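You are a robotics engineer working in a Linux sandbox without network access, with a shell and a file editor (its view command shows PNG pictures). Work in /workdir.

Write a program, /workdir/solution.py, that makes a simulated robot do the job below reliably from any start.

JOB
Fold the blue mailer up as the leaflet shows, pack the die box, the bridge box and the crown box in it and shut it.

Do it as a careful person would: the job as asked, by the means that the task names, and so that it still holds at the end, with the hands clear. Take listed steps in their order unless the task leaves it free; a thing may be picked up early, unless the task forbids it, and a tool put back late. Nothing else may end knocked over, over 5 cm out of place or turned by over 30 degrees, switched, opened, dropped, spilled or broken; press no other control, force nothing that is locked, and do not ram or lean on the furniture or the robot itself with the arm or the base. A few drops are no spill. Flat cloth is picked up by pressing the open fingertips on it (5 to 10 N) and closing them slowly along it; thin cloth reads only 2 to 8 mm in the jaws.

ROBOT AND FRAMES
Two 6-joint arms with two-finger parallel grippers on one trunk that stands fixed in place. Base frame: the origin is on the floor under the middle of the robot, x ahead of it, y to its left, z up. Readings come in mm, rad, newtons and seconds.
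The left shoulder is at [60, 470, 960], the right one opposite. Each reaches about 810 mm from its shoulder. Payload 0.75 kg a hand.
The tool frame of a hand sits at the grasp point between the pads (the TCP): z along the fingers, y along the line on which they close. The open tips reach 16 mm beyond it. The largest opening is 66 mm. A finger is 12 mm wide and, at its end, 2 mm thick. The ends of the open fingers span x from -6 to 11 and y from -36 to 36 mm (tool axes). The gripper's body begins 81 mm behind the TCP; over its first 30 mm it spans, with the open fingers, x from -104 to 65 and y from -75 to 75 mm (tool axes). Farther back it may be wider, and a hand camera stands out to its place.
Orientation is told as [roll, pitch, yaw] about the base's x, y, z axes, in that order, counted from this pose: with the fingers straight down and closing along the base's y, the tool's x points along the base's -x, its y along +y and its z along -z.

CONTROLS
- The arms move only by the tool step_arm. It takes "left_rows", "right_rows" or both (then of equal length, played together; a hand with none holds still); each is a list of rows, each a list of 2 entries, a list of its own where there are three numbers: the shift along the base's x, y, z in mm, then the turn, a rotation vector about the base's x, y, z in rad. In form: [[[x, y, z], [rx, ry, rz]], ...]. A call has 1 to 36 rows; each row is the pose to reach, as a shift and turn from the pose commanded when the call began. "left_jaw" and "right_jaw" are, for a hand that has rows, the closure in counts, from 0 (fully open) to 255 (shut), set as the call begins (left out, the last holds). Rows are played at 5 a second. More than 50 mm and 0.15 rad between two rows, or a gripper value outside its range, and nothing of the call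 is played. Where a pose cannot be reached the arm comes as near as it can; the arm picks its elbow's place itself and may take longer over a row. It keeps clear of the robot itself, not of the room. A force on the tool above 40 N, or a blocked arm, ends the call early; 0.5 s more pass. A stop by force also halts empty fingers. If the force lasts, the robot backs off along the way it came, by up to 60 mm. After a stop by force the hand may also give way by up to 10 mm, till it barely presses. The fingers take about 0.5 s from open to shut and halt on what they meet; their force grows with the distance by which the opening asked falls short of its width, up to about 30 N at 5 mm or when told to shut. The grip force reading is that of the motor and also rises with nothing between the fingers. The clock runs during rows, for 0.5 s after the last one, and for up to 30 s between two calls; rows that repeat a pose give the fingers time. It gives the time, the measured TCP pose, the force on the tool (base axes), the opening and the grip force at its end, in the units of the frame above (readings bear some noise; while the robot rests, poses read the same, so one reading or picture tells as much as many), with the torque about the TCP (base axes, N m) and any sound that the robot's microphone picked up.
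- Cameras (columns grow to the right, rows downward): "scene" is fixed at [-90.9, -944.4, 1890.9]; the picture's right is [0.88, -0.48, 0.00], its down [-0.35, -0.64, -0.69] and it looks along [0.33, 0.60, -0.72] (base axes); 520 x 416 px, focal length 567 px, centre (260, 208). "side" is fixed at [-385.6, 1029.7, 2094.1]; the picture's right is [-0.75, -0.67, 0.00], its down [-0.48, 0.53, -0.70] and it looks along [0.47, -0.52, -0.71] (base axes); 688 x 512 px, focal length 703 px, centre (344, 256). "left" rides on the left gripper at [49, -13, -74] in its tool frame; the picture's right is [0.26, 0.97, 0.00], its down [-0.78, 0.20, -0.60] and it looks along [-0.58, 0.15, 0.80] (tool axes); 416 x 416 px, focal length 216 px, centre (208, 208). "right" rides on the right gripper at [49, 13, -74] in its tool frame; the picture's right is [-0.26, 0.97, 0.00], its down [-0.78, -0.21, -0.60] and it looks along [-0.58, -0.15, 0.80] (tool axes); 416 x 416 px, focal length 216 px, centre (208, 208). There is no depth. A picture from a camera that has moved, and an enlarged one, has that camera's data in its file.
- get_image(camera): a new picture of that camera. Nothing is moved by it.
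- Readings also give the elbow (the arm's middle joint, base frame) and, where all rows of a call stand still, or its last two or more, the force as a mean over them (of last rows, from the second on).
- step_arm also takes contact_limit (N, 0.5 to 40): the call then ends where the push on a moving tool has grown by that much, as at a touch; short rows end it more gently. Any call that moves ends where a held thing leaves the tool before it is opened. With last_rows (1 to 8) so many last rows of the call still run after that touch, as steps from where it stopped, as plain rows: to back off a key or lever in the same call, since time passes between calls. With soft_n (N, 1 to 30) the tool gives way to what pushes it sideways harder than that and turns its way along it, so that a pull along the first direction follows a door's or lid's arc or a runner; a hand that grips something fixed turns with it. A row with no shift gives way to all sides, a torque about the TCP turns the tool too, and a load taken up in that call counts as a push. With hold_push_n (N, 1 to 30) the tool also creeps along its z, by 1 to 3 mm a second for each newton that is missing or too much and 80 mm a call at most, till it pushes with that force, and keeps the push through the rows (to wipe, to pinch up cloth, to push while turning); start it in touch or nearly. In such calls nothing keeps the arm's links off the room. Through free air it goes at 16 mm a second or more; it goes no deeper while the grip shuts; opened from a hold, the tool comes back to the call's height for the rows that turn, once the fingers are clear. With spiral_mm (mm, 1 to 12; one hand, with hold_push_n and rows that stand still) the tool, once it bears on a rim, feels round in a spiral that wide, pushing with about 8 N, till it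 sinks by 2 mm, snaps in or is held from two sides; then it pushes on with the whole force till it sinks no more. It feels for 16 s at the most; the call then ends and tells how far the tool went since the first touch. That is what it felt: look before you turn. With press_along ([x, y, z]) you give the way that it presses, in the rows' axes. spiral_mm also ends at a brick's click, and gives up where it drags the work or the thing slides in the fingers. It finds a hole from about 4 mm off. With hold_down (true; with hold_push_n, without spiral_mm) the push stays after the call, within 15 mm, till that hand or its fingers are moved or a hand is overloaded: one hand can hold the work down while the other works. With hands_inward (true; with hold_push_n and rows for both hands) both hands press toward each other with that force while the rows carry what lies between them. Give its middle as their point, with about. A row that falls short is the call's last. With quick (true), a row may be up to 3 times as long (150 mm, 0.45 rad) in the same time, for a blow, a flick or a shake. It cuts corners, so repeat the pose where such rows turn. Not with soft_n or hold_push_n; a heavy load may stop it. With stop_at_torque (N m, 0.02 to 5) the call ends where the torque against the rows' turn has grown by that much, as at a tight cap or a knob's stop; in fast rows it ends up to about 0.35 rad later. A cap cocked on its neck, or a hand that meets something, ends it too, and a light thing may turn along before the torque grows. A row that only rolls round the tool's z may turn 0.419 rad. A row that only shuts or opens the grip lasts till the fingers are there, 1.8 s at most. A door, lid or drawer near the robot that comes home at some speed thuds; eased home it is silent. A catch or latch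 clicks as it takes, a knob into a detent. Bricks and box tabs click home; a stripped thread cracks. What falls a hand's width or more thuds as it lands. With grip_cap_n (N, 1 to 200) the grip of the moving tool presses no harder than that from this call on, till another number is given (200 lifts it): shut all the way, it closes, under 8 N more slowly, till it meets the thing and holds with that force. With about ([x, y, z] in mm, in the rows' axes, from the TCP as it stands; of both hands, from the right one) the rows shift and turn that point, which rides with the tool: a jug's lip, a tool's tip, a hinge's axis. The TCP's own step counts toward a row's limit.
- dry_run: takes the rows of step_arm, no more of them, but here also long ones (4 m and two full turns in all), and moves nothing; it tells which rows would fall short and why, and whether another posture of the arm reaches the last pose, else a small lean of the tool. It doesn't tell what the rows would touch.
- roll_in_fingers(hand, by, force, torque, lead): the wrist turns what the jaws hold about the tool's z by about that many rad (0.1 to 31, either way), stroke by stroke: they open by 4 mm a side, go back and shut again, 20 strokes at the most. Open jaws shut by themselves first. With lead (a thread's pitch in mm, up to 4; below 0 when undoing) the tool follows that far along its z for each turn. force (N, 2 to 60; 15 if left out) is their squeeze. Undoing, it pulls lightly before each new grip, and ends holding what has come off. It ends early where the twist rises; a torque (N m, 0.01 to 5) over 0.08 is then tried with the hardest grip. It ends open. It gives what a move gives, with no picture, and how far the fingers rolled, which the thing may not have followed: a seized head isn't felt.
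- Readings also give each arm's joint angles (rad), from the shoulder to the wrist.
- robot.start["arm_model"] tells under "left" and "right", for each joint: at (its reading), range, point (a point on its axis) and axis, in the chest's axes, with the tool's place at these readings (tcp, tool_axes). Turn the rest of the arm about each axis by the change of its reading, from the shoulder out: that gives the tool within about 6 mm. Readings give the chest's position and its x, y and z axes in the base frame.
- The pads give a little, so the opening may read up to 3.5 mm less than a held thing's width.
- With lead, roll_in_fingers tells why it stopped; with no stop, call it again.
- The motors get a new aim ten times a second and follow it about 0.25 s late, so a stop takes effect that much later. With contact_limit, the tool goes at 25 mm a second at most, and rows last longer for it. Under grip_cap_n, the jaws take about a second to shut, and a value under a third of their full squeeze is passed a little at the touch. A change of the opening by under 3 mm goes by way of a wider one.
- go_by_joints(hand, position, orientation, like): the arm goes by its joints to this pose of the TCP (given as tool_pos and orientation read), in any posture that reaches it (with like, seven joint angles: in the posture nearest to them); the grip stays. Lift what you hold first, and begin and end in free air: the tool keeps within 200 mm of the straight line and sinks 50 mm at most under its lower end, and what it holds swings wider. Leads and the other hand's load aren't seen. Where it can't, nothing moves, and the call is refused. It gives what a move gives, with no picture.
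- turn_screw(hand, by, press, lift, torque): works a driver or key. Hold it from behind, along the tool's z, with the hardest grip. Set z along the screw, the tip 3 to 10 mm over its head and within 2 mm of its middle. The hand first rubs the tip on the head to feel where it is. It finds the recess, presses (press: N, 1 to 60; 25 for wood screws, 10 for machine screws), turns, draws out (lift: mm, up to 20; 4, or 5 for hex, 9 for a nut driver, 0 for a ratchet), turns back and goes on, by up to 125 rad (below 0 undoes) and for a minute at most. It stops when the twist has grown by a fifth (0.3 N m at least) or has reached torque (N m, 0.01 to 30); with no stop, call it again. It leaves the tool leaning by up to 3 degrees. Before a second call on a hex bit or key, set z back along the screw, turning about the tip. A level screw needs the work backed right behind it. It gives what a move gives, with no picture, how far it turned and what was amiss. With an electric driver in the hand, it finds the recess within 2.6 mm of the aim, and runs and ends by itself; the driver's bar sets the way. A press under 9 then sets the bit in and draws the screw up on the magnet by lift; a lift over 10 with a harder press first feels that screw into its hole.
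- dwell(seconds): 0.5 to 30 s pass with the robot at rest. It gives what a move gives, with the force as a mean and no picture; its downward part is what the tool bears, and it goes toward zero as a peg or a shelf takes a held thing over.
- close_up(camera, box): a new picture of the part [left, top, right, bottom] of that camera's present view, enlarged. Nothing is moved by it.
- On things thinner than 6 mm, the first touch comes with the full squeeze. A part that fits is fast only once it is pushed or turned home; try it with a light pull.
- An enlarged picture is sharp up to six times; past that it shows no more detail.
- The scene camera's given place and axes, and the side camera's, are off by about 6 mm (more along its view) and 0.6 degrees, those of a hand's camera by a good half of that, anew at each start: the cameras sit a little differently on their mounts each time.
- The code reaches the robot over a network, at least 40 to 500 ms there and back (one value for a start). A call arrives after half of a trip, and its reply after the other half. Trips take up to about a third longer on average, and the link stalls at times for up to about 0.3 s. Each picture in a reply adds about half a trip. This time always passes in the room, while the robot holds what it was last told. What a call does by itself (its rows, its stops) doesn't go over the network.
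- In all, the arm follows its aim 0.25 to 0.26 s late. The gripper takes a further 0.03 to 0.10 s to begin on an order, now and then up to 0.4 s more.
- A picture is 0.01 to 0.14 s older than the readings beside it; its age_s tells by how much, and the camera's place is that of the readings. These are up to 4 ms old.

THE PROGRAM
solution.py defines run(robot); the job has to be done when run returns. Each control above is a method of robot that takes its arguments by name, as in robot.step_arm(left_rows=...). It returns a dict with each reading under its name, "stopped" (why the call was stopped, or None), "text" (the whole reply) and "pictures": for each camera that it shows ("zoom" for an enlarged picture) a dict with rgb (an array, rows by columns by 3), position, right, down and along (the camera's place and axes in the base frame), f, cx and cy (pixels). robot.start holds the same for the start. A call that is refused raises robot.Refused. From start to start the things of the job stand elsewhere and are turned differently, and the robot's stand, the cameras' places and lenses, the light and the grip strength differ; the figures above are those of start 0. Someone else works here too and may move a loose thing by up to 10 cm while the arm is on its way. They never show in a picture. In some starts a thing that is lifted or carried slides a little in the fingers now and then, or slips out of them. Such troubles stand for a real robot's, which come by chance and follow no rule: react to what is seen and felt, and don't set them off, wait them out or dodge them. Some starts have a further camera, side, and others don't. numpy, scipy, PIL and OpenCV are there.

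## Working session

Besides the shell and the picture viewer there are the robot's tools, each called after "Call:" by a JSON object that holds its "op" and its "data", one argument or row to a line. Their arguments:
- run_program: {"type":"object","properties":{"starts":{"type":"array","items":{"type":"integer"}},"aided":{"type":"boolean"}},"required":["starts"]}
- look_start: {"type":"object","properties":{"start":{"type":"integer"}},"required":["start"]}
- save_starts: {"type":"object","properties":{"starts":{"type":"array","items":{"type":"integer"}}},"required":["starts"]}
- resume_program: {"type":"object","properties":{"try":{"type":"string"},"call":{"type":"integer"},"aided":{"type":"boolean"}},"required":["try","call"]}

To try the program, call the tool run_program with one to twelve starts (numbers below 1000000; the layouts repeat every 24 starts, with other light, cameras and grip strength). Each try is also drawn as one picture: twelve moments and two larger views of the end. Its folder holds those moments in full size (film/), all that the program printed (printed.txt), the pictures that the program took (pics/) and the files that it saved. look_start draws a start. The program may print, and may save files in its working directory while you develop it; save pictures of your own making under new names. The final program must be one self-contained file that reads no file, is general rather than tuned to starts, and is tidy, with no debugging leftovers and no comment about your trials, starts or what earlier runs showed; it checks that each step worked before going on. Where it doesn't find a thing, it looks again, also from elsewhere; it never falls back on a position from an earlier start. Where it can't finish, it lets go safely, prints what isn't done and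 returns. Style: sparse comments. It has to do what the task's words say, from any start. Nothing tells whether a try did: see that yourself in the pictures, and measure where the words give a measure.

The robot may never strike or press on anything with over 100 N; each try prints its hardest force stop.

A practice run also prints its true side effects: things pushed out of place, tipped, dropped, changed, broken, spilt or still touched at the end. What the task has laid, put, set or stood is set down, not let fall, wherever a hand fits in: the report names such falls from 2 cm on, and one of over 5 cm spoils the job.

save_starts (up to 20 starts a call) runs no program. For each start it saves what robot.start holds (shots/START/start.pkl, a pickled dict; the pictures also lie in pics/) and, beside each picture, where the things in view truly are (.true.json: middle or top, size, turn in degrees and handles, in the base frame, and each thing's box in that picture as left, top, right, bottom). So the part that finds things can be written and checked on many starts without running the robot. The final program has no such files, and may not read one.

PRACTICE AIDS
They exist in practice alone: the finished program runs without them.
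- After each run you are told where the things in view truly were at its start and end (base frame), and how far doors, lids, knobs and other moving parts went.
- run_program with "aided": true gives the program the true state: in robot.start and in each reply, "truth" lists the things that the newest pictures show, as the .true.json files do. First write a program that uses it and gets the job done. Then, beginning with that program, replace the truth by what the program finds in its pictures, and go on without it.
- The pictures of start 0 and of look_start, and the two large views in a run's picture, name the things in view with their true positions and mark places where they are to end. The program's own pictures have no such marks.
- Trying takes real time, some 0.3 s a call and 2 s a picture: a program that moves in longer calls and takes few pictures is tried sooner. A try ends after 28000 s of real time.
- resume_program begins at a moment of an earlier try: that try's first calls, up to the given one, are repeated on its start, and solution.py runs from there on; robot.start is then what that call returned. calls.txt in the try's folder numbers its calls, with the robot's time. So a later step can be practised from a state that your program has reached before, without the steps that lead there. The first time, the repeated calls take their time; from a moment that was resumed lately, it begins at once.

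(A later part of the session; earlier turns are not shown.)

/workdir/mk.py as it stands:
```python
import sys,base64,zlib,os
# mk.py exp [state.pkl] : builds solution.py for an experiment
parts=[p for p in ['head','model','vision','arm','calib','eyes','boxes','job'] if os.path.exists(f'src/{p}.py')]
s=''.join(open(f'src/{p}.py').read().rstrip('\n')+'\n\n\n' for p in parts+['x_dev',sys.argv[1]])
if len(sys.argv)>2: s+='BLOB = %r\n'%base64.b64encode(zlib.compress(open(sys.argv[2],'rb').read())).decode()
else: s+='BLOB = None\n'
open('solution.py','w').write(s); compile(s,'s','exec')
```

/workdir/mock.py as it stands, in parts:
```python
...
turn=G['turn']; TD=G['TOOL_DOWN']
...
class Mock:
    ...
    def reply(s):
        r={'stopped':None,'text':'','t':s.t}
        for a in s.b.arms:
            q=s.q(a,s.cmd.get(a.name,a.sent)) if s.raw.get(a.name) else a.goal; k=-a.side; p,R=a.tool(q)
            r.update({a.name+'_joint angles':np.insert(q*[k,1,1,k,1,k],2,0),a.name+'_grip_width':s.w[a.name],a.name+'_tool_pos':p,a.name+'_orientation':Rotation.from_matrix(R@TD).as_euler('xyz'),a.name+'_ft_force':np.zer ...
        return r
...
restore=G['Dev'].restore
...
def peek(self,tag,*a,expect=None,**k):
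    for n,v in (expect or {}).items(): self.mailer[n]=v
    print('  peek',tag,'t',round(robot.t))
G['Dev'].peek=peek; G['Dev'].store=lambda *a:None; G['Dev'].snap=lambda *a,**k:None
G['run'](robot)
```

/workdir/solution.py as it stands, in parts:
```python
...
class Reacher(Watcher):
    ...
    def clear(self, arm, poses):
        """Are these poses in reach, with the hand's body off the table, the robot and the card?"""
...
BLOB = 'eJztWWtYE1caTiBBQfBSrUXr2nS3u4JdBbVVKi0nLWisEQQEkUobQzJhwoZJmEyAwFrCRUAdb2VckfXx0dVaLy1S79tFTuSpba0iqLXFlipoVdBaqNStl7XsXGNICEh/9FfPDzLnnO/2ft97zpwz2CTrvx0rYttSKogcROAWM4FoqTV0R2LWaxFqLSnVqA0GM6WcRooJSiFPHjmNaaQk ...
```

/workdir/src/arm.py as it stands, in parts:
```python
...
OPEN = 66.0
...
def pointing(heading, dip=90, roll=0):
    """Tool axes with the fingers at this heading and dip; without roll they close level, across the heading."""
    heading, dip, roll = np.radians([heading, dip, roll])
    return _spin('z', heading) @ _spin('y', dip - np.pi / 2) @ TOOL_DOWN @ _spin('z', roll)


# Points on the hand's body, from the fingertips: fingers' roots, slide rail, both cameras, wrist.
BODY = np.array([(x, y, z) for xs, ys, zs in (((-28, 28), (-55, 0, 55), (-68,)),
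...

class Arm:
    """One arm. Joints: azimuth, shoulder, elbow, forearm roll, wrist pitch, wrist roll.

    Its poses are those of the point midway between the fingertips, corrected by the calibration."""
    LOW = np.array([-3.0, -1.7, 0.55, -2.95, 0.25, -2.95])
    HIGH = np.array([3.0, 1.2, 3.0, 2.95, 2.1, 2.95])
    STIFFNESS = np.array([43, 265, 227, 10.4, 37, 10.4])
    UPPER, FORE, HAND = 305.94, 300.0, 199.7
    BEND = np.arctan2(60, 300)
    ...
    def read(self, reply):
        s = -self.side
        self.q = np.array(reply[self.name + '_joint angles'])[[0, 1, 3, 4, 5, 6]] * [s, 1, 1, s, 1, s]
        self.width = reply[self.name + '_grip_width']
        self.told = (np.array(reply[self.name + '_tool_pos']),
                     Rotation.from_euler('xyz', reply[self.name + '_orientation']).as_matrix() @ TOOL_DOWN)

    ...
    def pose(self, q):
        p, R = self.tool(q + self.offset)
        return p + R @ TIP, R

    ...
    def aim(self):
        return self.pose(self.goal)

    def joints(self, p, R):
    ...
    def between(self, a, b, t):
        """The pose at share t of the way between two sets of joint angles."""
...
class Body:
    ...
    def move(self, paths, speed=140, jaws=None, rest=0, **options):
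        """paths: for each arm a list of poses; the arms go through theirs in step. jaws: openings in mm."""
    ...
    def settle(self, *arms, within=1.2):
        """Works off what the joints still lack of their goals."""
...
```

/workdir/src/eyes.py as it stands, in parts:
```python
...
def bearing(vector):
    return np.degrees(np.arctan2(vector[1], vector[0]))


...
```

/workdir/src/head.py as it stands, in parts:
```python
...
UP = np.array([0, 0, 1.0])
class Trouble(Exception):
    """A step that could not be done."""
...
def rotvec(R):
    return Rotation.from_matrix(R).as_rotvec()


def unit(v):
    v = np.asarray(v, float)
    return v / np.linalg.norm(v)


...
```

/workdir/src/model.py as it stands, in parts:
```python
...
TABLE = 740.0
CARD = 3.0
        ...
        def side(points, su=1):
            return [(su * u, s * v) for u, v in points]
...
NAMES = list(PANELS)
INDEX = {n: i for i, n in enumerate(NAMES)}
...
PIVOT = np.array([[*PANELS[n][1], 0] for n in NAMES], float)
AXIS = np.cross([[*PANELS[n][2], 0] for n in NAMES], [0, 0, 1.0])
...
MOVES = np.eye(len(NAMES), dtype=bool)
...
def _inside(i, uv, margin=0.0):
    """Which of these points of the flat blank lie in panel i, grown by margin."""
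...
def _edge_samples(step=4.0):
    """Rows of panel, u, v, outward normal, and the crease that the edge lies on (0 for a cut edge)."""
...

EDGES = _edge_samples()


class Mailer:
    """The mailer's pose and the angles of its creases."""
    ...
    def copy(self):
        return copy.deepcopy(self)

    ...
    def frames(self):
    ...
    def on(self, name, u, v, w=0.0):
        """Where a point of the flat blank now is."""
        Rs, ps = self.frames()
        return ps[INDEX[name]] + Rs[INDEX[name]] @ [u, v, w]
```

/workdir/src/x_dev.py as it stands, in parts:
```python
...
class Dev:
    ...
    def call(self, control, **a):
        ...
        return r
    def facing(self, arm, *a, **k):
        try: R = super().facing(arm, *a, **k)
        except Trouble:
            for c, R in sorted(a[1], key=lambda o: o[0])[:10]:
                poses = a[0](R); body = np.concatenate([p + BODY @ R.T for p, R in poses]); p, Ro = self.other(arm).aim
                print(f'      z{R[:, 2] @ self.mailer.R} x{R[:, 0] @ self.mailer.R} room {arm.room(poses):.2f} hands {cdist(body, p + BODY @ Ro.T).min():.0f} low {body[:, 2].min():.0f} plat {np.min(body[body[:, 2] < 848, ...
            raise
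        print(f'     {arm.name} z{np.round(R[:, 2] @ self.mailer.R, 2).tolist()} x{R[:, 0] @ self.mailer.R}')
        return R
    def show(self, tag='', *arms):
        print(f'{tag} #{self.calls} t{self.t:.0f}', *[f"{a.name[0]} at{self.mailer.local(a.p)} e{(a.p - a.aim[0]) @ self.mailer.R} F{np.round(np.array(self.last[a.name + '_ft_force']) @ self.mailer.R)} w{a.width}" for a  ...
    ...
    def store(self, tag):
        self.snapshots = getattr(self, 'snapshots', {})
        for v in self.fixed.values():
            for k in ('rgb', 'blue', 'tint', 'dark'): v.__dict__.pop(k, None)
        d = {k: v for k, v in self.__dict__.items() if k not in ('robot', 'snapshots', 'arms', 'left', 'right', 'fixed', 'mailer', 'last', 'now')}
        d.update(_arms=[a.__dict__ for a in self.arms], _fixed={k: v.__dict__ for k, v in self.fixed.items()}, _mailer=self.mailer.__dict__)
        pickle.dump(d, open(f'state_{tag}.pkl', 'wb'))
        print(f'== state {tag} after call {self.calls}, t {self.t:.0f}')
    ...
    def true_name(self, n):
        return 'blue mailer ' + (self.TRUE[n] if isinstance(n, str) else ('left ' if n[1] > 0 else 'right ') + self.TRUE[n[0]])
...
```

View /workdir/pics/m1.png

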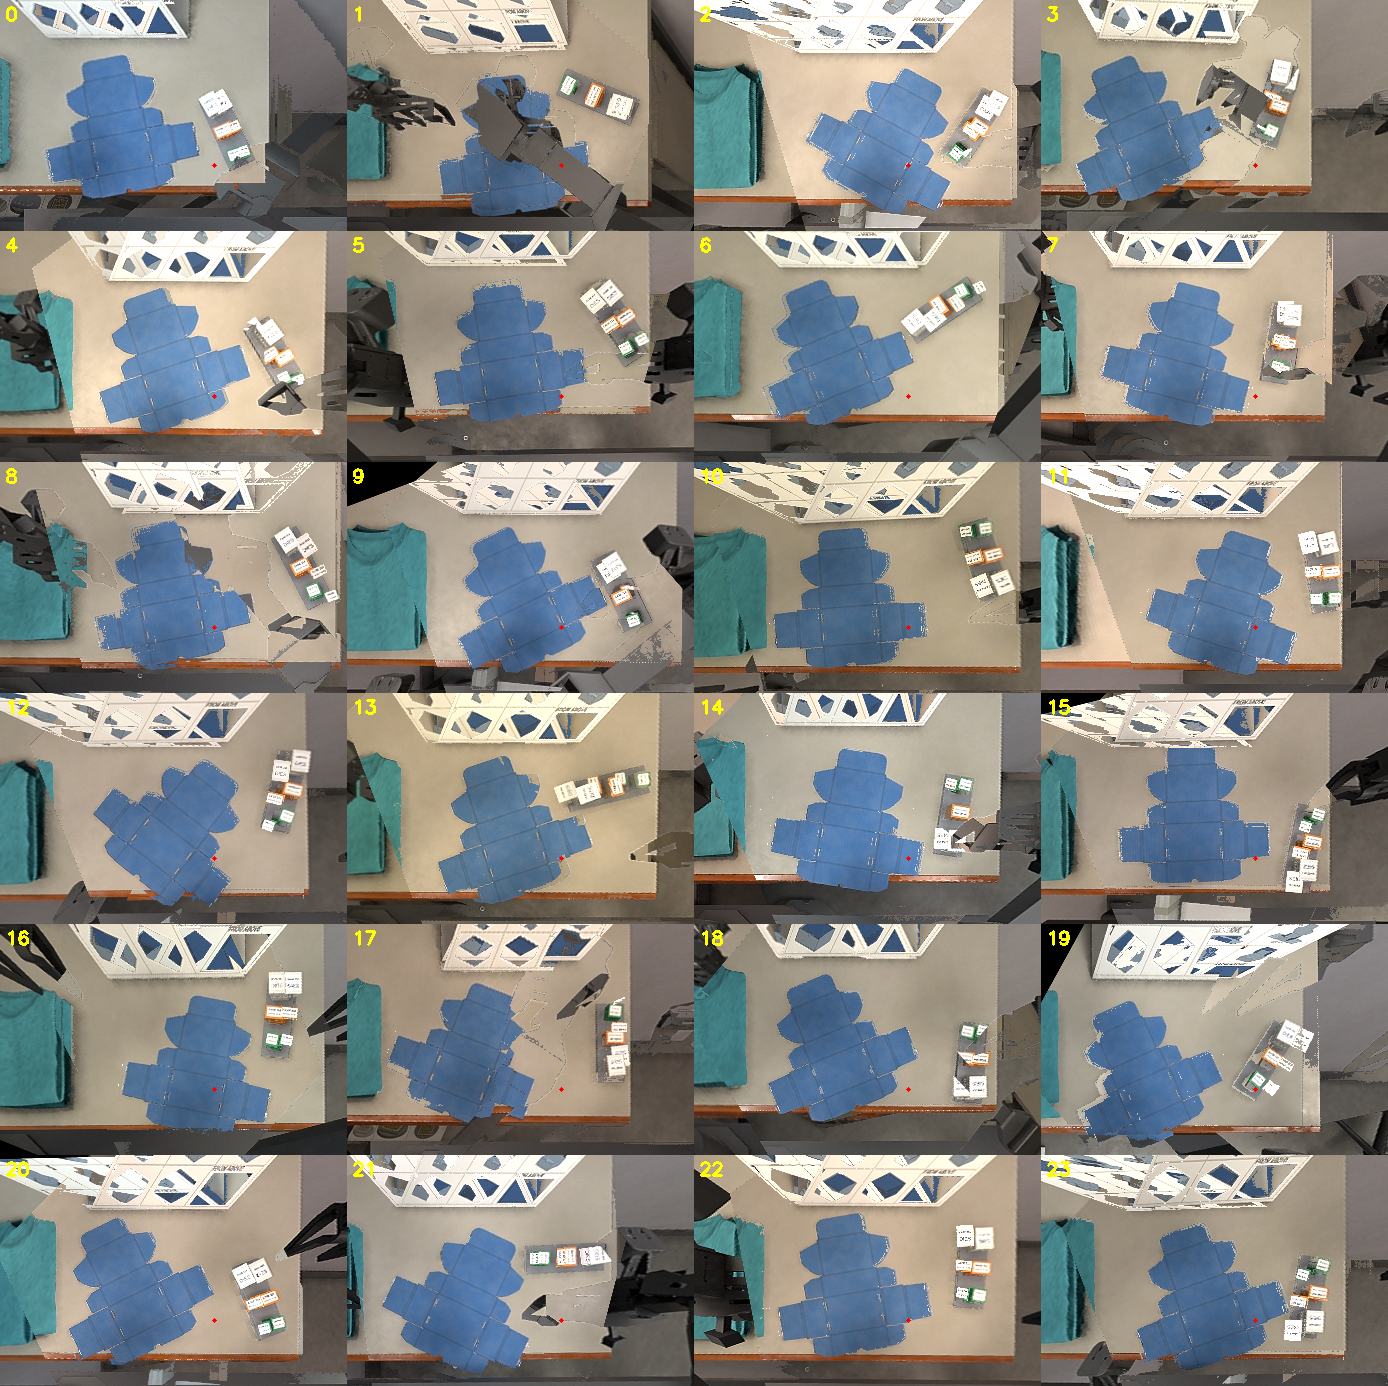

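```bash
cd /workdir
python - <<'E'
import re
s=open('src/arm.py').read()
a=s.index("# Points on the hand's body"); b=s.index("class Arm:")
new='''# The hand's body as blocks (low and high corner), from the fingertips: slide rail, both cameras, wrist.
BLOCKS = np.array([((-22, -78, -127), (22, 78, -97)), ((22, -20, -110), (62, 20, -82)),
                   ((-108, -22, -161), (-30, 22, -116)), ((-30, -30, -230), (30, 30, -127))], float)
BODY = np.array([(x, y, z) for low, high in BLOCKS
                 for x in np.linspace(low[0], high[0], 3) for y in np.linspace(low[1], high[1], 2 + int(high[1] / 20))
                 for z in np.linspace(low[2], high[2], 2 + int((high[2] - low[2]) / 40))])


def hand_points(p, R, width):
    fingers = [(x * (5 + 0.345 * d), s * (width / 2 + y), -d) for d in (0, 15, 30, 50, 70)
               for x in (-1, 1) for s in (1, -1) for y in (0.1 * d, 2.2 + 0.43 * d)]
    return p + np.vstack([BODY, fingers]) @ R.T


def body_gap(points, p, R):
    local = ((points - p) @ R)[:, None]
    return np.sqrt((np.maximum(np.maximum(BLOCKS[:, 0] - local, local - BLOCKS[:, 1]), 0) ** 2).sum(2).min(initial=1e6))


def finger_gap(points, p, R, width):
    x, y, z = ((points - p) @ R).T
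    d, y = np.clip(-z, 0, 72), np.abs(y) - width / 2
    outside = [np.abs(x) - 5 - 0.345 * d, np.maximum(0.1 * d - y, y - 2.2 - 0.43 * d), np.maximum(z, -97 - z)]
    return np.sqrt((np.maximum(outside, 0) ** 2).sum(0).min(initial=1e6))


'''
open('src/arm.py','w').write(s[:a]+new+s[b:])
s=open('src/model.py').read()
s=s.replace('''EDGES = _edge_samples()
''','''EDGES = _edge_samples()
_grid = np.mgrid[-120:292:9, -220:224:9].reshape(2, -1).T
SURFACE = [np.vstack([_grid[_inside(i, _grid)], EDGES[EDGES[:, 0] == i, 1:3]]) for i in range(len(NAMES))]
''')
s+='''
    def folded(self, angles):
        other = self.copy()
        for name, degrees in angles.items():
            other[name] = degrees
        return other

    def cloud(self, without=()):
        """Points all over the card."""
        return np.vstack([p + uv @ R[:, :2].T for name, uv, R, p in zip(NAMES, SURFACE, *self.frames())
                          if name not in without])
'''
open('src/model.py','w').write(s)
E
cat > src/job.py <<'E'
# ---------------------------------------------------------------- reaching
def behind(p, R, push, width):
    """The hand's pose that puts the end of the rear finger, as seen along push, at p."""
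    return p + R[:, 1] * np.sign(R[:, 1] @ push) * width / 2, R


def sole(R):
    """How far a fingertip's lowest corner lies under its middle."""
    return (5 * abs(R[2, 0]) + 2.2 * abs(R[2, 1])) * UP


def leaning(push, back=(0,), aside=(0,)):
    """Tool axes that close along push, with their rank: leaning back and to the left by these angles, best first."""
    level = np.cross(UP, push)
    return [(abs(a - back[0]) + 0.5 * abs(b - aside[0]), turn(-np.radians(a) * level) @ turn(-np.radians(b) * push)
             @ pointing(bearing(push), 90, roll)) for a in back for b in aside for roll in (90, -90)]


ANY_SIDE = (0, 10, -10, 20, -20, 30, -30, 38, -38)


class Reacher(Watcher):
    things = np.zeros((0, 3))

    def other(self, arm):
        return self.right if arm is self.left else self.left

    def hindrance(self, arm, poses, width, touch=(), alone=False, margin=4):
        """What is in the way of these poses, if anything. The fingers may touch the panels named."""
        if arm.room(poses) < 0:
            return 'the joints'
        other = self.other(arm)
        others = hand_points(*other.aim, other.width)
        card, untouched = self.mailer.cloud(), self.mailer.cloud(touch)
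        for p, R, *_ in poses:
            body = p + BODY @ R.T
            if body[:, 2].min() < TABLE + 8:
                return 'the table'
            open_hand = hand_points(p, R, OPEN)
            if ((open_hand[:, 0] < 205) & (open_hand[:, 2] < 848)).any():
                return 'the platform'
            if not alone and min(body_gap(others, p, R), finger_gap(others, p, R, width)) < 22:
                return 'the other hand'
            raised = untouched[untouched[:, 2] > TABLE + 5]
            if body_gap(card, p, R) < margin + 2 or finger_gap(raised, p, R, width) < margin:
                return 'the card'
            if min(body_gap(self.things, p, R), finger_gap(self.things, p, R, width)) < margin:
                return 'another thing'

    def facing(self, arm, path, options, width, **terms):
        """The best-ranked tool axes for which the poses path(axes) are clear."""
        now = arm.aim[1]
        for _, R in sorted(options, key=lambda option: option[0] + np.linalg.norm(rotvec(option[1] @ now.T))):
            if not self.hindrance(arm, path(R), width, **terms):
                return R
        raise Trouble(f'the {arm.name} arm cannot get to {np.round(path(now)[0][0])}')

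    def over(self, arm, p, R, height):
        p = np.r_[p[:2], max(p[2], TABLE + height)]
        while arm.joints(p, R)[2] < arm.LOW[2]:
            p = p + 5 * unit((arm.shoulder - p) * [1, 1, 0])
        return p, R

    def travel(self, arm, p, R, width):
        """Up, across by the lowest clear way, and down to the pose."""
        self.let_go(arm, 0)
        for height in (25, 50, 90, 130, 180, 250):
            ends = self.over(arm, *arm.aim, height), self.over(arm, p, R, height)
            a, b = (arm.joints(*end) for end in ends)
            way = [arm.between(a, b, t) for t in np.linspace(0, 1, 14)]
            if not self.hindrance(arm, way, max(width, arm.width), margin=10):
                break
        else:
            print('no clear way', self.hindrance(arm, way, max(width, arm.width), margin=10))
        if abs(width - arm.width) < 3:
            return self.move({arm: [*ends, (p, R)]})
        self.move({arm: [ends[0]]})
        self.move({arm: [ends[1], (p, R)]}, jaws={arm: width})

    def let_go(self, arm, rise=30):
        p, R = arm.aim
        if arm.force.any() or rise:
            self.move({arm: [(p, R), (p + rise * UP, R)]})

    def stand_back(self, arm):
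        R = pointing(-60 * arm.side, 75)
        self.travel(arm, np.r_[360, self.mailer.p[1] + 270 * arm.side, TABLE + 150], R, arm.width)

    def press(self, arm, p, R, force, width):
        p = p + sole(R)
        self.travel(arm, p + 8 * UP, R, width)
        self.move({arm: [(p, R), (p, R, -force * UP)]}, speed=40)

    def hold(self, arm, spots, work, force=24, width=40):
        """Presses both fingertips on one of these spots of the base, well clear of the points of the work."""
        if arm.force.any() and min(body_gap(work, *arm.aim), finger_gap(work, *arm.aim, width)) > 25:
            return
        options = []
        for k, spot in enumerate(spots):
            p = self.mailer.at(*spot, CARD / 2)
            for aside in (-30, -15, 0, 15, 30):
                for dip in range(40, 91, 5):
                    R = pointing(bearing(p - arm.shoulder) + aside, dip)
                    room = min(body_gap(work, p, R), finger_gap(work, p, R, width), 35)
                    options.append((6 * k + abs(aside) / 5 + abs(dip - 65) / 3 - 2 * room, p, R))
        for _, p, R in sorted(options, key=lambda option: option[0]):
            if not self.hindrance(arm, [(p + sole(R), R)], width, alone=True):
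                break
        else:
            raise Trouble('there is no place to hold the mailer')
        other = self.other(arm)
        if body_gap(hand_points(*other.aim, other.width), p + 40 * UP, R) < 70:
            self.stand_back(other)
        self.press(arm, p, R, force, width)


# ---------------------------------------------------------------- folding
class Folder(Reacher):
    def drag(self, arm, x, y, yaw):
        """Slides the mailer by two fingertips on its base."""
        m = self.mailer
        spin = (yaw - m.yaw + np.pi) % (2 * np.pi) - np.pi

        def path(R):
            return [(m.at(0, 0, CARD / 2) + t * np.r_[[x, y] - m.p[:2], 0] + sole(R), turn(t * spin * UP) @ R)
                    for t in (0, 0.5, 1)]

        options = [(90 - dip + abs(aside) / 10, pointing(bearing(m.p - arm.shoulder) + aside, dip))
                   for dip in (90, 80, 70, 60) for aside in (0, 30, -30, 60, -60)]
        R = self.facing(arm, lambda R: path(R)[:1] if arm.room(path(R)) > 0 else path(R), options, OPEN)
        self.press(arm, m.at(0, 0, CARD / 2), R, 14, OPEN)
        way = np.r_[unit([x, y] - m.p[:2] + 1e-6), 0]
        self.move({arm: [(p, R, 4 * way - 14 * UP) for p, R in path(R)]}, speed=60)
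        self.let_go(arm)
        m.p[:2], m.R = (x, y), turn(yaw * UP)

    def arc(self, name, u, v, degrees, w=0.0):
        """Where a point of the flat blank would be with that panel's crease at this angle."""
        return self.mailer.folded({name: degrees}).on(name, u, v, w)

    def outward(self, name):
        return self.mailer.R @ np.cross(UP, AXIS[INDEX[name]])

    def family(self, name):
        return [n for n, moves in zip(NAMES, MOVES[:, INDEX[name]]) if moves]

    def swept(self, name, angles, poses, width):
        """Points that a fold and the hand that makes it pass through."""
        others = [n for n in NAMES if n not in self.family(name)]
        return np.vstack([self.mailer.folded({name: a}).cloud(others)[::3] for a in angles]
                         + [hand_points(p, R, width) for p, R, *_ in poses])

    def lift_edge(self, arm, name, u, v, back, spots, width=30, force=7):
        """Presses one fingertip against a flat panel's edge and carries that up by friction."""
        out = self.outward(name)

        def at(R, angle, away=0.0, up=0.0):
            return behind(self.arc(name, u, v, angle) + sole(R) + away * out + up * UP, R, -out, width)

        def path(R):
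            return [at(R, 0, 8, -1), at(R, 30), at(R, 60)]

        R = self.facing(arm, path, leaning(-out, back, ANY_SIDE), width, touch=self.family(name), alone=True)
        self.hold(self.other(arm), spots, self.swept(name, (30, 60), path(R), width))
        push = unit((self.other(arm).p - self.mailer.at(u, v, 0)) * [1, 1, 0])
        self.travel(arm, *at(R, 0, 7, 7), width)
        self.settle(arm)
        self.move({arm: [at(R, 0, 7, -3.5)]}, speed=30)
        low = (arm.p - arm.aim[0])[2] - 2.8
        self.probe('touch', arm, name, width)
        self.move({arm: [(*at(R, 0, away, low), n * push) for away, n in ((5, 0), (0, 1), (0, 4), (0, force))]}, speed=30)
        self.probe('in', arm, name, width)
        for group in (((3, 1), (6, 1), (10, 1)), ((14, 1), (18, 1), (22, 1)), ((27, 1), (33, 0.9)), ((40, 0.8), (48, 0.6), (56, 0.4))):
            self.move({arm: [(*at(R, a), share * force * push) for a, share in group]}, speed=30)
            self.probe(group[-1][0], arm, name, width)
        self.move({arm: [at(R, 58), at(R, 56, 12, 12), at(R, 56, 30, 12)]}, speed=60)

    def sweep(self, arm, name, u, v, back, spots, most=176, width=30, depth=14):
        """Pushes a raised panel over by its edge with one finger behind it, and lets it come back."""
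        out = self.outward(name)
        hinge = self.mailer.on(name, *np.where(AXIS[INDEX[name]][:2], (u, v), PIVOT[INDEX[name]][:2]))
        start = max(3, self.mailer[name] - 12)

        def at(R, angle, away=0.0, up=0.0):
            along = unit(R[:, 2] - np.cross(UP, out) * (R[:, 2] @ np.cross(UP, out)))
            inward = unit(hinge - self.arc(name, u, v, angle))
            p = self.arc(name, u, v, angle, -CARD / 2) + depth * (along if along @ out > inward @ out else inward)
            p[2] = max(p[2], TABLE + 1.5)
            return behind(p + sole(R) + away * out + up * UP, R, -out, width)

        def path(R):
            return [at(R, start, 8), at(R, 60), at(R, 110), at(R, most)]

        R = self.facing(arm, path, leaning(-out, back, ANY_SIDE), width, touch=self.family(name), alone=True)
        self.hold(self.other(arm), spots, self.swept(name, (50, 90, 130, most), path(R), width))
        self.travel(arm, *at(R, start, 8), width)
        for group in ((start, start + 6, start + 14, 45), (55, 70, 85, 100), (115, 130, 145), (160, most, most)):
            self.move({arm: [at(R, a) for a in group]}, speed=70)
            self.probe(group[-1], arm, name, width)
        self.move({arm: [at(R, a) for a in (160, 140, 120, 100, 80)] + [at(R, 75, 5, 35)]}, speed=80)
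E
python - <<'E'
s=open('/workdir/src/x_dev.py').read()
a=s.index("    def facing("); b=s.index("    def show(")
s=s[:a]+'''    def facing(self, arm, path, options, width, **k):
        try: R = super().facing(arm, path, options, width, **k)
        except Trouble:
            print('      ', [(np.round(R[:, 2] @ self.mailer.R, 1).tolist(), self.hindrance(arm, path(R), width, **k)) for c, R in sorted(options, key=lambda o: o[0])[:40:3]])
            raise
        print(f'     {arm.name} z{np.round(R[:, 2] @ self.mailer.R, 2).tolist()} x{R[:, 0] @ self.mailer.R}')
        return R
    probing = True
    def probe(self, tag, arm, name, width):
        if not self.probing: return
        self.call('get_image', camera=arm.name); R = arm.R; m = self.mailer
        y = R[:, 1] * np.sign(R[:, 1] @ -self.outward(name)); now = getattr(self, 'now', {})
        print(f" {tag} tip{m.local(arm.p - width / 2 * y - sole(R))} e{(arm.p - arm.aim[0]) @ m.R} a={now.get(self.true_name(name), {}).get('now')} c{now.get('blue mailer', {}).get('centre')}")
'''+s[b:]
open('/workdir/src/x_dev.py','w').write(s)
s=open('/workdir/mock.py').read()
s=s.replace("G['Dev'].peek=peek;","G['Dev'].probing=False; G['Dev'].peek=peek;")
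open('/workdir/mock.py','w').write(s)
E
cat > src/e9.py <<'E'
class X(Dev, Folder): pass
def run(robot):
    b = X.__new__(X).restore(robot, BLOB)
    m = b.mailer; L, R = b.arms; b.peek('0', hands=[], save=False)
    b.drag(L, 392, 185, np.radians(17)); b.peek('dragged', hands=[L]); print(m.p, np.degrees(m.yaw)); b.store('dragged')
    b.lift_edge(R, 'front', -121.5, -70, (35, 30, 25, 20), [(35, -30), (35, 0), (35, 30)]); b.show('', L); b.peek('lifted', expect={'front': 25}); b.store('lifted')
    if m['front'] > 4:
        b.sweep(R, 'front', -121.5, -50, (35, 30, 25, 20), [(35, 0), (35, 30)]); b.show('', L); b.peek('swept', expect={'front': 90}); b.store('swept')
E
python mk.py e9 runs/017_start22/state_cal.pkl && time python mock.py
```

```text
  peek 0 t 0
     left z[-0.0, -0.0, -1.0] x[-0.6  0.8 -0. ]
  peek dragged t 10
[392.  185.  741.5] 17.0
     right z[0.3, 0.5, -0.81] x[ 0.2 -0.9 -0.5]
 #40 t32 l at[ 35.  -30.    3.6] e[0. 0. 0.] F[0. 0. 0.] w40.0
  peek lifted t 32
     right z[0.3, 0.5, -0.81] x[ 0.2 -0.9 -0.5]
   MOCK call 44 right platform [303. 114. 763.]
   MOCK call 46 hands 16 apart
   MOCK call 47 hands 18 apart
   MOCK call 48 hands 11 apart
   MOCK call 49 hands 8 apart
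 #49 t51 l at[35.  30.   1.9] e[0. 0. 0.] F[0. 0. 0.] w40.0
  peek swept t 51
real	0m3.611s
user	0m3.084s
sys	0m0.510s
```

```bash
cd /workdir && python - <<'E'
s=open('src/job.py').read()
s=s.replace("def lift_edge(self, arm, name, u, v, back, spots, width=30,","def lift_edge(self, arm, name, u, v, back, spots, width=OPEN,")
open('src/job.py','w').write(s)
s=open('src/x_dev.py').read()
s=s.replace("    probing = True\n",'''    def hold(self, arm, spots, work, **k):
        super().hold(arm, spots, work, **k); p, R = arm.aim
        print(f'     holder {arm.name} at{self.mailer.local(p)} z{np.round(R[:, 2] @ self.mailer.R, 2).tolist()} room {body_gap(work, p, R):.0f} {finger_gap(work, p, R, 40):.0f}')
    probing = True
''')
open('src/x_dev.py','w').write(s)
E
python mk.py e9 runs/017_start22/state_cal.pkl && python mock.py
```

```text
  peek 0 t 0
     left z[-0.0, -0.0, -1.0] x[-0.6  0.8 -0. ]
  peek dragged t 10
[392.  185.  741.5] 17.0
     right z[0.34, 0.17, -0.93] x[ 0.1 -1.  -0.2]
     holder left at[ 35. -30.   4.] z[0.03, -0.5, -0.87] room 36 45
 #39 t32 l at[ 35. -30.   4.] e[0. 0. 0.] F[0. 0. 0.] w40.0
  peek lifted t 32
     right z[0.3, 0.5, -0.81] x[ 0.2 -0.9 -0.5]
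     holder left at[35.  30.   1.9] z[0.08, -0.03, -1.0] room 14 11
   MOCK call 45 right platform [303. 114. 763.]
   MOCK call 47 hands 16 apart
   MOCK call 48 hands 18 apart
   MOCK call 49 hands 11 apart
   MOCK call 50 hands 8 apart
 #50 t57 l at[35.  30.   1.9] e[0. 0. 0.] F[0. 0. 0.] w40.0
  peek swept t 57
```

```bash
cd /workdir && python - <<'E'
s=open('src/job.py').read()
s=s.replace("0.5 * abs(b - aside[0])","0.3 * abs(b - aside[0])")
s=s.replace('''        if arm.force.any() and min(body_gap(work, *arm.aim), finger_gap(work, *arm.aim, width)) > 25:
            return
''','''        def room(p, R):
            card, hand = (min(body_gap(points, p, R), finger_gap(points, p, R, width)) for points in work)
            return min(card + 22, hand, 35)

        if arm.force.any() and room(*arm.aim) > 28:
            return
''')
s=s.replace('''                    room = min(body_gap(work, p, R), finger_gap(work, p, R, width), 35)
''','').replace("- 2 * room, p, R))","- 2 * room(p, R), p, R))")
s=s.replace('''        return np.vstack([self.mailer.folded({name: a}).cloud(others)[::3] for a in angles]
                         + [hand_points(p, R, width) for p, R, *_ in poses])''','''        return (np.vstack([self.mailer.folded({name: a}).cloud(others)[::2] for a in angles]),
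                np.vstack([hand_points(p, R, width) for p, R, *_ in poses]))''')
open('src/job.py','w').write(s)
s=open('src/x_dev.py').read()
s=s.replace("room {body_gap(work, p, R):.0f} {finger_gap(work, p, R, 40):.0f}","room {[round(min(body_gap(w, p, R), finger_gap(w, p, R, 40))) for w in work]}")
open('src/x_dev.py','w').write(s)
s=open('src/e9.py').read()
s=s.replace("[(35, -30), (35, 0), (35, 30)]","[(42, -30), (42, 0), (42, 30)]").replace("[(35, 0), (35, 30)]","[(42, 0), (42, 30), (42, 60)]").replace("-121.5, -50,","-121.5, -65,")
open('src/e9.py','w').write(s)
E
python mk.py e9 runs/017_start22/state_cal.pkl && python mock.py
```

```text
  peek 0 t 0
     left z[-0.0, -0.0, -1.0] x[-0.6  0.8 -0. ]
  peek dragged t 10
[392.  185.  741.5] 17.0
     right z[0.4, 0.34, -0.85] x[ 0.1 -0.9 -0.3]
     holder left at[ 42.  -30.    3.6] z[0.03, -0.42, -0.91] room [55, 42]
   MOCK call 33 right platform [318.  98. 767.]
 #39 t32 l at[ 42.  -30.    3.6] e[0. 0. 0.] F[0. 0. 0.] w40.0
  peek lifted t 32
     right z[0.3, 0.5, -0.81] x[ 0.2 -0.9 -0.5]
     holder left at[42.  30.   1.5] z[-0.0, 0.0, -1.0] room [10, 31]
   MOCK call 50 hands 21 apart
 #50 t56 l at[42.  30.   1.5] e[0. 0. 0.] F[0. 0. 0.] w40.0
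  peek swept t 56
```

Call:
{"op": "resume_program", "data": {
  "try": "017_start22",
  "call": 24,
  "aided": true
}}

```text
start 22: the program ran to its end; ended at 96 s after 30 calls; force stops 0; side effects: case mailer is still touched; picture: runs/030_start22/film.png
truly, at the start (base frame, mm): blue mailer middle [374.0, 163.0, 741.0], turned -80.0 degrees; die box middle [587.0, -188.0, 755.0], turned -87.0 degrees; blue mailer inside top [378.0, 164.0, 743.0], turned -80.0 degrees; bridge box middle [502.0, -183.0, 754.0], turned -94.0 degrees; crown box middle [422.0, -178.0, 754.0], turned -100.0 degrees; blue mailer front wall middle [286.0, 148.0, 741.0], turned to 0.0 degrees (shut 90.0, open 0.0); blue mailer right front ear middle [306.0, 40.0, 741.0], turned to -0.0 degrees (shut 90.0, open 0.0); blue mailer right outer wall middle [395.0, 44.0, 741.0], turned to -0.0 degrees (shut 90.0, open 0.0); blue mailer right wall top middle [401.0, 9.0, 741.0], turned to 0.0 degrees (shut 90.0, open 0.0); blue mailer back wall middle [461.0, 179.0, 741.0], turned to 0.0 degrees (shut 90.0, open 0.0); blue mailer left front ear middle [268.0, 256.0, 741.0], turned to -0.0 degrees (shut 90.0, open 0.0); blue mailer right back ear middle [479.0, 70.0, 741.0], turned to 0.0 degrees (shut 90.0, open 0.0); blue mailer left outer wall middle [353.0, 282.0, 741.0], turned to -0.0 degrees (shut 90.0, open 0.0); blue mailer right inner wall middle [407.0, -26.0, 741.0], turned to 0.0 degrees (shut 90.0, open 0.0); blue mailer left wall top middle [346.0, 318.0, 741.0], turned to 0.0 degrees (shut 90.0, open 0.0); blue mailer left back ear middle [441.0, 287.0, 741.0], turned to 0.0 degrees (shut 90.0, open 0.0)
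truly, at the end (base frame, mm): blue mailer middle [399.0, 191.0, 741.0], turned -80.0 degrees; die box middle [587.0, -188.0, 755.0], turned -87.0 degrees; blue mailer inside top [403.0, 192.0, 743.0], turned -80.0 degrees; bridge box middle [502.0, -183.0, 754.0], turned -94.0 degrees; crown box middle [422.0, -178.0, 754.0], turned -100.0 degrees; blue mailer back wall middle [487.0, 207.0, 741.0], turned to 0.0 degrees (shut 90.0, open 0.0); blue mailer right back ear middle [505.0, 99.0, 742.0], turned to 0.0 degrees (shut 90.0, open 0.0); blue mailer right front ear middle [333.0, 67.0, 742.0], turned to 0.0 degrees (shut 90.0, open 0.0); blue mailer right outer wall middle [421.0, 72.0, 741.0], turned to 0.0 degrees (shut 90.0, open 0.0); blue mailer front wall middle [312.0, 175.0, 742.0], turned to 0.1 degrees (shut 90.0, open 0.0); blue mailer lid middle [573.0, 223.0, 742.0], turned to -0.0 degrees (shut 90.0, open 0.0); blue mailer right wall top middle [428.0, 37.0, 742.0], turned to 0.0 degrees (shut 90.0, open 0.0); blue mailer left back ear middle [466.0, 315.0, 742.0], turned to 0.0 degrees (shut 90.0, open 0.0); blue mailer left outer wall middle [378.0, 310.0, 741.0], turned to 0.0 degrees (shut 90.0, open 0.0); blue mailer right lid wing middle [591.0, 124.0, 742.0], turned to 0.0 degrees (shut 90.0, open 0.0); blue mailer right inner wall middle [434.0, 2.0, 742.0], turned to 0.0 degrees (shut 90.0, open 0.0)
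truly, parts that move: blue mailer front wall turns from 90 (shut) to 0 (open) degrees: 0 at the start, 0 to 0.2 on the way, 0.1 at the end; blue mailer right front ear turns from 90 (shut) to 0 (open) degrees: -0 at the start, -0 to -0 on the way, 0 at the end; blue mailer right outer wall turns from 90 (shut) to 0 (open) degrees: -0 at the start, -0 to -0 on the way, 0 at the end; blue mailer right wall top turns from 90 (shut) to 0 (open) degrees: 0 at the start, 0 to 0 on the way, 0 at the end; blue mailer back wall turns from 90 (shut) to 0 (open) degrees: 0 at the start, 0 to 0 on the way, 0 at the end; blue mailer left front ear turns from 90 (shut) to 0 (open) degrees: -0 at the start, -0 to -0 on the way, 0 at the end; blue mailer right back ear turns from 90 (shut) to 0 (open) degrees: 0 at the start, 0 to 0 on the way, 0 at the end; blue mailer left outer wall turns from 90 (shut) to 0 (open) degrees: -0 at the start, -0 to 0.1 on the way, 0 at the end
   0 [374.0, 163.0, 741.0] -80.0 0 
     left z[-0.0, -0.0, -1.0] x[-0.6  0.8 -0. ]
   dragged [399.0, 191.0, 741.0] -80.0 0 
[399.6 189.2 741.5] 10.024366935440684
== state dragged after call 33, t 64
     right z[0.3, 0.5, -0.81] x[ 0.2 -0.9 -0.5]
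     holder left at[ 42.  -30.    3.6] z[0.09, -0.41, -0.91] room [50, 35]
 touch tip[-129.   -68.9   -0.7] e[-0.6  1.2  3. ] a=0.2 c[399.0, 191.0, 741.0]
 in tip[-79.4 -91.1   7.4] e[ 41.6 -22.8   8.6] a=0.2 c[399.0, 191.0, 741.0]
 10 tip[-76.7 -90.8  17.9] e[ 43.3 -22.5   8. ] a=0.2 c[399.0, 191.0, 741.0]
 22 tip[-74.  -89.6  31. ] e[ 42.2 -21.3   8.1] a=0.2 c[399.0, 191.0, 741.0]
 33 tip[-71.7 -89.6  41. ] e[ 38.7 -21.2   7. ] a=0.2 c[399.0, 191.0, 741.0]
 56 tip[-71.2 -82.7  55.7] e[ 21.4 -13.7   2.5] a=0.2 c[399.0, 191.0, 741.0]
 #50 t93 l at[ 41.3 -28.9   3.4] e[-0.7  1.1 -0.2] F[ 0. -1. 26.] w39.9
   lifted [399.0, 191.0, 741.0] -80.0 0 
== state lifted after call 54, t 93
```

```bash
cd /workdir && python - <<'E'
s=open('src/job.py').read()
a=s.index("        self.travel(arm, *at(R, 0, 7, 7), width)"); b=s.index("        for group in (((3, 1)")
s=s[:a]+'''        self.travel(arm, *at(R, 0, 7, 7), width)
        self.settle(arm)
        for low in (-2.5, -4.5, -6.5, -8.5):
            self.move({arm: [at(R, 0, 7, low)]}, speed=30)
            if (arm.p - arm.aim[0])[2] > 0.9:
                break
        low += (arm.p - arm.aim[0])[2] - 1.2
        self.probe('touch', arm, name, width)
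        for n, away in ((1, -2), (3, -2), (5, 0), (force, 0)):
            self.move({arm: [(*at(R, 0, away, low), n * push - UP)]}, speed=30)
            self.probe(f'in {n}', arm, name, width)
        if (arm.p - arm.aim[0]) @ out < -8:
            return self.let_go(arm)
'''+s[b:]
open('src/job.py','w').write(s)
E
cat > src/e9.py <<'E'
class X(Dev, Folder):
    def rep(self, tag, a):
        self.call('get_image', camera='scene'); t = getattr(self, 'now', {}).get('blue mailer', {})
        print(tag, 'hand', a.p, f'{bearing(a.R[:, 1]):.1f} tilt {np.degrees(a.R[2, 1]):.2f} e', a.p - a.aim[0], 'F', np.array(self.last[a.name + '_ft_force']), 'blank', t.get('centre'), t.get('yaw'))
def run(robot):
    b = X.__new__(X).restore(robot, BLOB)
    m = b.mailer; L, R = b.arms; b.peek('0', hands=[], save=False)
    Ro = pointing(-44); b.press(L, m.at(0, 0, 1.5), Ro, 14, OPEN); b.rep('pressed', L); p = L.aim[0]
    for a in (5, 10, 15):
        b.move({L: [(p, pointing(-44 + a), -14 * UP)]}, speed=40); b.rep(f'turn {a}', L)
    for d in (10, 20, 30):
        b.move({L: [(p + d * np.array([.64, .77, 0]), pointing(-29), -14 * UP)]}, speed=40); b.rep(f'go {d}', L)
    b.let_go(L, 0); b.rep('free', L); b.let_go(L)
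    m.p[:2] += (15, 18); m.R = turn([0, 0, np.radians(22)])
    b.peek('dragged', hands=[L]); print(m.p, np.degrees(m.yaw)); b.store('dragged')
    b.lift_edge(R, 'front', -121.5, -70, (35, 30, 25, 20), [(42, -30), (42, 0), (42, 30)]); b.show('', L); b.peek('lifted', expect={'front': 25}); b.store('lifted')
    if m['front'] > 4:
        b.sweep(R, 'front', -121.5, -65, (35, 30, 25, 20), [(42, 0), (42, 30), (42, 60)]); b.show('', L); b.peek('swept', expect={'front': 90}); b.store('swept')
E
python mk.py e9 runs/017_start22/state_cal.pkl && python mock.py | tail -12
```

```text
  peek dragged t 17
[389.9 179.1 741.5] 22.0
     right z[0.47, 0.34, -0.81] x[ 0.2 -0.9 -0.3]
     holder left at[ 42.  -30.    3.6] z[0.11, -0.41, -0.91] room [48, 35]
 #59 t44 l at[ 42.  -30.    3.6] e[0. 0. 0.] F[0. 0. 0.] w40.0
  peek lifted t 44
     right z[0.4, 0.34, -0.85] x[ 0.1 -0.9 -0.3]
     holder left at[42.  -0.   3.6] z[0.01, -0.42, -0.91] room [6, 34]
   MOCK call 67 hands 20 apart
   MOCK call 69 hands 12 apart
 #69 t63 l at[42.  -0.   3.6] e[0. 0. 0.] F[0. 0. 0.] w40.0
  peek swept t 63
```

Call:
{"op": "resume_program", "data": {
  "try": "017_start22",
  "call": 24,
  "aided": true
}}

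```text
start 22: the program crashed; ended at 78 s after 23 calls; force stops 0; side effects: none; picture: runs/031_start22/film.png
truly, at the start (base frame, mm): blue mailer middle [374.0, 163.0, 741.0], turned -80.0 degrees; die box middle [587.0, -188.0, 755.0], turned -87.0 degrees; blue mailer inside top [378.0, 164.0, 743.0], turned -80.0 degrees; bridge box middle [502.0, -183.0, 754.0], turned -94.0 degrees; crown box middle [422.0, -178.0, 754.0], turned -100.0 degrees; blue mailer front wall middle [286.0, 148.0, 741.0], turned to 0.0 degrees (shut 90.0, open 0.0); blue mailer right front ear middle [306.0, 40.0, 741.0], turned to -0.0 degrees (shut 90.0, open 0.0); blue mailer right outer wall middle [395.0, 44.0, 741.0], turned to -0.0 degrees (shut 90.0, open 0.0); blue mailer right wall top middle [401.0, 9.0, 741.0], turned to 0.0 degrees (shut 90.0, open 0.0); blue mailer back wall middle [461.0, 179.0, 741.0], turned to 0.0 degrees (shut 90.0, open 0.0); blue mailer left front ear middle [268.0, 256.0, 741.0], turned to -0.0 degrees (shut 90.0, open 0.0); blue mailer right back ear middle [479.0, 70.0, 741.0], turned to 0.0 degrees (shut 90.0, open 0.0); blue mailer left outer wall middle [353.0, 282.0, 741.0], turned to -0.0 degrees (shut 90.0, open 0.0); blue mailer right inner wall middle [407.0, -26.0, 741.0], turned to 0.0 degrees (shut 90.0, open 0.0); blue mailer left wall top middle [346.0, 318.0, 741.0], turned to 0.0 degrees (shut 90.0, open 0.0); blue mailer left back ear middle [441.0, 287.0, 741.0], turned to 0.0 degrees (shut 90.0, open 0.0)
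truly, at the end (base frame, mm): blue mailer middle [391.0, 175.0, 741.0], turned -81.0 degrees; die box middle [587.0, -188.0, 755.0], turned -87.0 degrees; blue mailer inside top [395.0, 175.0, 743.0], turned -81.0 degrees; bridge box middle [502.0, -183.0, 754.0], turned -94.0 degrees; crown box middle [422.0, -178.0, 754.0], turned -100.0 degrees; blue mailer back wall middle [479.0, 189.0, 741.0], turned to 0.0 degrees (shut 90.0, open 0.0); blue mailer front wall middle [303.0, 160.0, 742.0], turned to 0.2 degrees (shut 90.0, open 0.0); blue mailer left outer wall middle [371.0, 294.0, 742.0], turned to 0.0 degrees (shut 90.0, open 0.0); blue mailer left back ear middle [459.0, 297.0, 742.0], turned to 0.0 degrees (shut 90.0, open 0.0); blue mailer right outer wall middle [410.0, 55.0, 742.0], turned to 0.0 degrees (shut 90.0, open 0.0); blue mailer left front ear middle [286.0, 269.0, 742.0], turned to 0.0 degrees (shut 90.0, open 0.0); blue mailer left wall top middle [365.0, 329.0, 742.0], turned to -0.0 degrees (shut 90.0, open 0.0); blue mailer right back ear middle [495.0, 80.0, 742.0], turned to 0.0 degrees (shut 90.0, open 0.0); blue mailer right front ear middle [322.0, 52.0, 742.0], turned to 0.0 degrees (shut 90.0, open 0.0); blue mailer lid middle [565.0, 203.0, 741.0], turned to -0.0 degrees (shut 90.0, open 0.0); blue mailer right wall top middle [416.0, 20.0, 742.0], turned to 0.0 degrees (shut 90.0, open 0.0)
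truly, parts that move: blue mailer front wall turns from 90 (shut) to 0 (open) degrees: 0 at the start, 0 to 0.2 on the way, 0.2 at the end; blue mailer right front ear turns from 90 (shut) to 0 (open) degrees: -0 at the start, -0 to -0 on the way, 0 at the end; blue mailer right outer wall turns from 90 (shut) to 0 (open) degrees: -0 at the start, -0 to 0.2 on the way, 0 at the end; blue mailer right wall top turns from 90 (shut) to 0 (open) degrees: 0 at the start, 0 to 0 on the way, 0 at the end; blue mailer back wall turns from 90 (shut) to 0 (open) degrees: 0 at the start, 0 to 0 on the way, 0 at the end; blue mailer left front ear turns from 90 (shut) to 0 (open) degrees: -0 at the start, -0 to -0 on the way, 0 at the end; blue mailer right back ear turns from 90 (shut) to 0 (open) degrees: 0 at the start, 0 to 0 on the way, 0 at the end; blue mailer left outer wall turns from 90 (shut) to 0 (open) degrees: -0 at the start, -0 to 0.1 on the way, 0 at the end
5 hand [371.5 165.6 741.8] 49.6 tilt 0.13 e [-2.9  3.4 -1.2] F [-2.1  5.1 20.3] blank [374.0, 163.0, 741.0] -80.0
turn 10 hand [369.9 165.3 741.8] 54.9 tilt 0.21 e [-4.6  3.2 -1.2] F [-0.9  3.4 22.2] blank [375.0, 162.0, 741.0] -80.0
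turn 15 hand [369.  164.9 742.3] 60.0 tilt 0.14 e [-5.5  2.8 -0.7] F [-1.7  2.6 21.3] blank [376.0, 161.0, 741.0] -79.0
go 10 hand [369.8 164.8 742.5] 60.0 tilt -0.14 e [-11.1  -5.   -0.5] F [-4.  -3.2 15. ] blank [377.0, 161.0, 741.0] -80.0
go 20 hand [378.2 171.7 742.9] 60.2 tilt -0.43 e [-9.  -5.8 -0.1] F [-0.5 -4.1  8. ] blank [384.0, 167.0, 741.0] -80.0
go 30 hand [385.  179.7 742.5] 60.2 tilt -0.35 e [-8.7 -5.6 -0.5] F [ 0.  -5.2  8. ] blank [390.0, 173.0, 741.0] -81.0
free hand [392.1 188.6 742.5] 61.1 tilt 0.03 e [-1.6  3.4 -0.5] F [-1.2  1.  -3.6] blank [391.0, 175.0, 741.0] -81.0
   dragged [391.0, 175.0, 741.0] -81.0 0 
[391.6 172.9 741.5] 9.089402097007214
== state dragged after call 47, t 76
       [([0.6, -0.0, -0.8], 'the joints'), ([0.6, -0.2, -0.8], 'the joints'), ([0.5, -0.0, -0.9], 'the joints'), ([0.5, -0.3, -0.8], 'the joints'), ([0.5, -0.2, -0.9], 'the joints'), ([0.5, 0.2, -0.9], 'the platform'), ([0.5, 0.5, -0.7], 'the joints'), ([0.4, -0.0, -0.9], 'the platform'), ([0.5, 0.3, -0.8], 'the joints'), ([0.5, -0.6, -0.6], 'the joints'), ([0.4, -0.2, -0.9], 'the joints'), ([0.4, 0.2, -0.9], 'the platform'), ([0.4, 0.5, -0.8], 'the joints'), ([0.3, -0.0, -0.9], 'the joints')]
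Traceback (most recent call last):
  File "solution.py", line 1151, in run
    b.lift_edge(R, 'front', -121.5, -70, (35, 30, 25, 20), [(42, -30), (42, 0), (42, 30)]); b.show('', L); b.peek('lifted', expect={'front': 25}); b.store('lifted')
    ~~~~~~~~~~~^^^^^^^^^^^^^^^^^^^^^^^^^^^^^^^^^^^^^^^^^^^^^^^^^^^^^^^^^^^^^^^^^^^^^^^^^^^
  File "solution.py", line 1002, in lift_edge
    R = self.facing(arm, path, leaning(-out, back, ANY_SIDE), width, touch=self.family(name), alone=True)
  File "solution.py", line 1064, in facing
    try: R = super().facing(arm, path, options, width, **k)
             ~~~~~~~~~~~~~~^^^^^^^^^^^^^^^^^^^^^^^^^^^^^^^^
  File "solution.py", line 892, in facing
    raise Trouble(f'the {arm.name} arm cannot get to {np.round(path(now)[0][0])}')
<run_path>.Trouble: the right arm cannot get to [306.  72. 740.]
```

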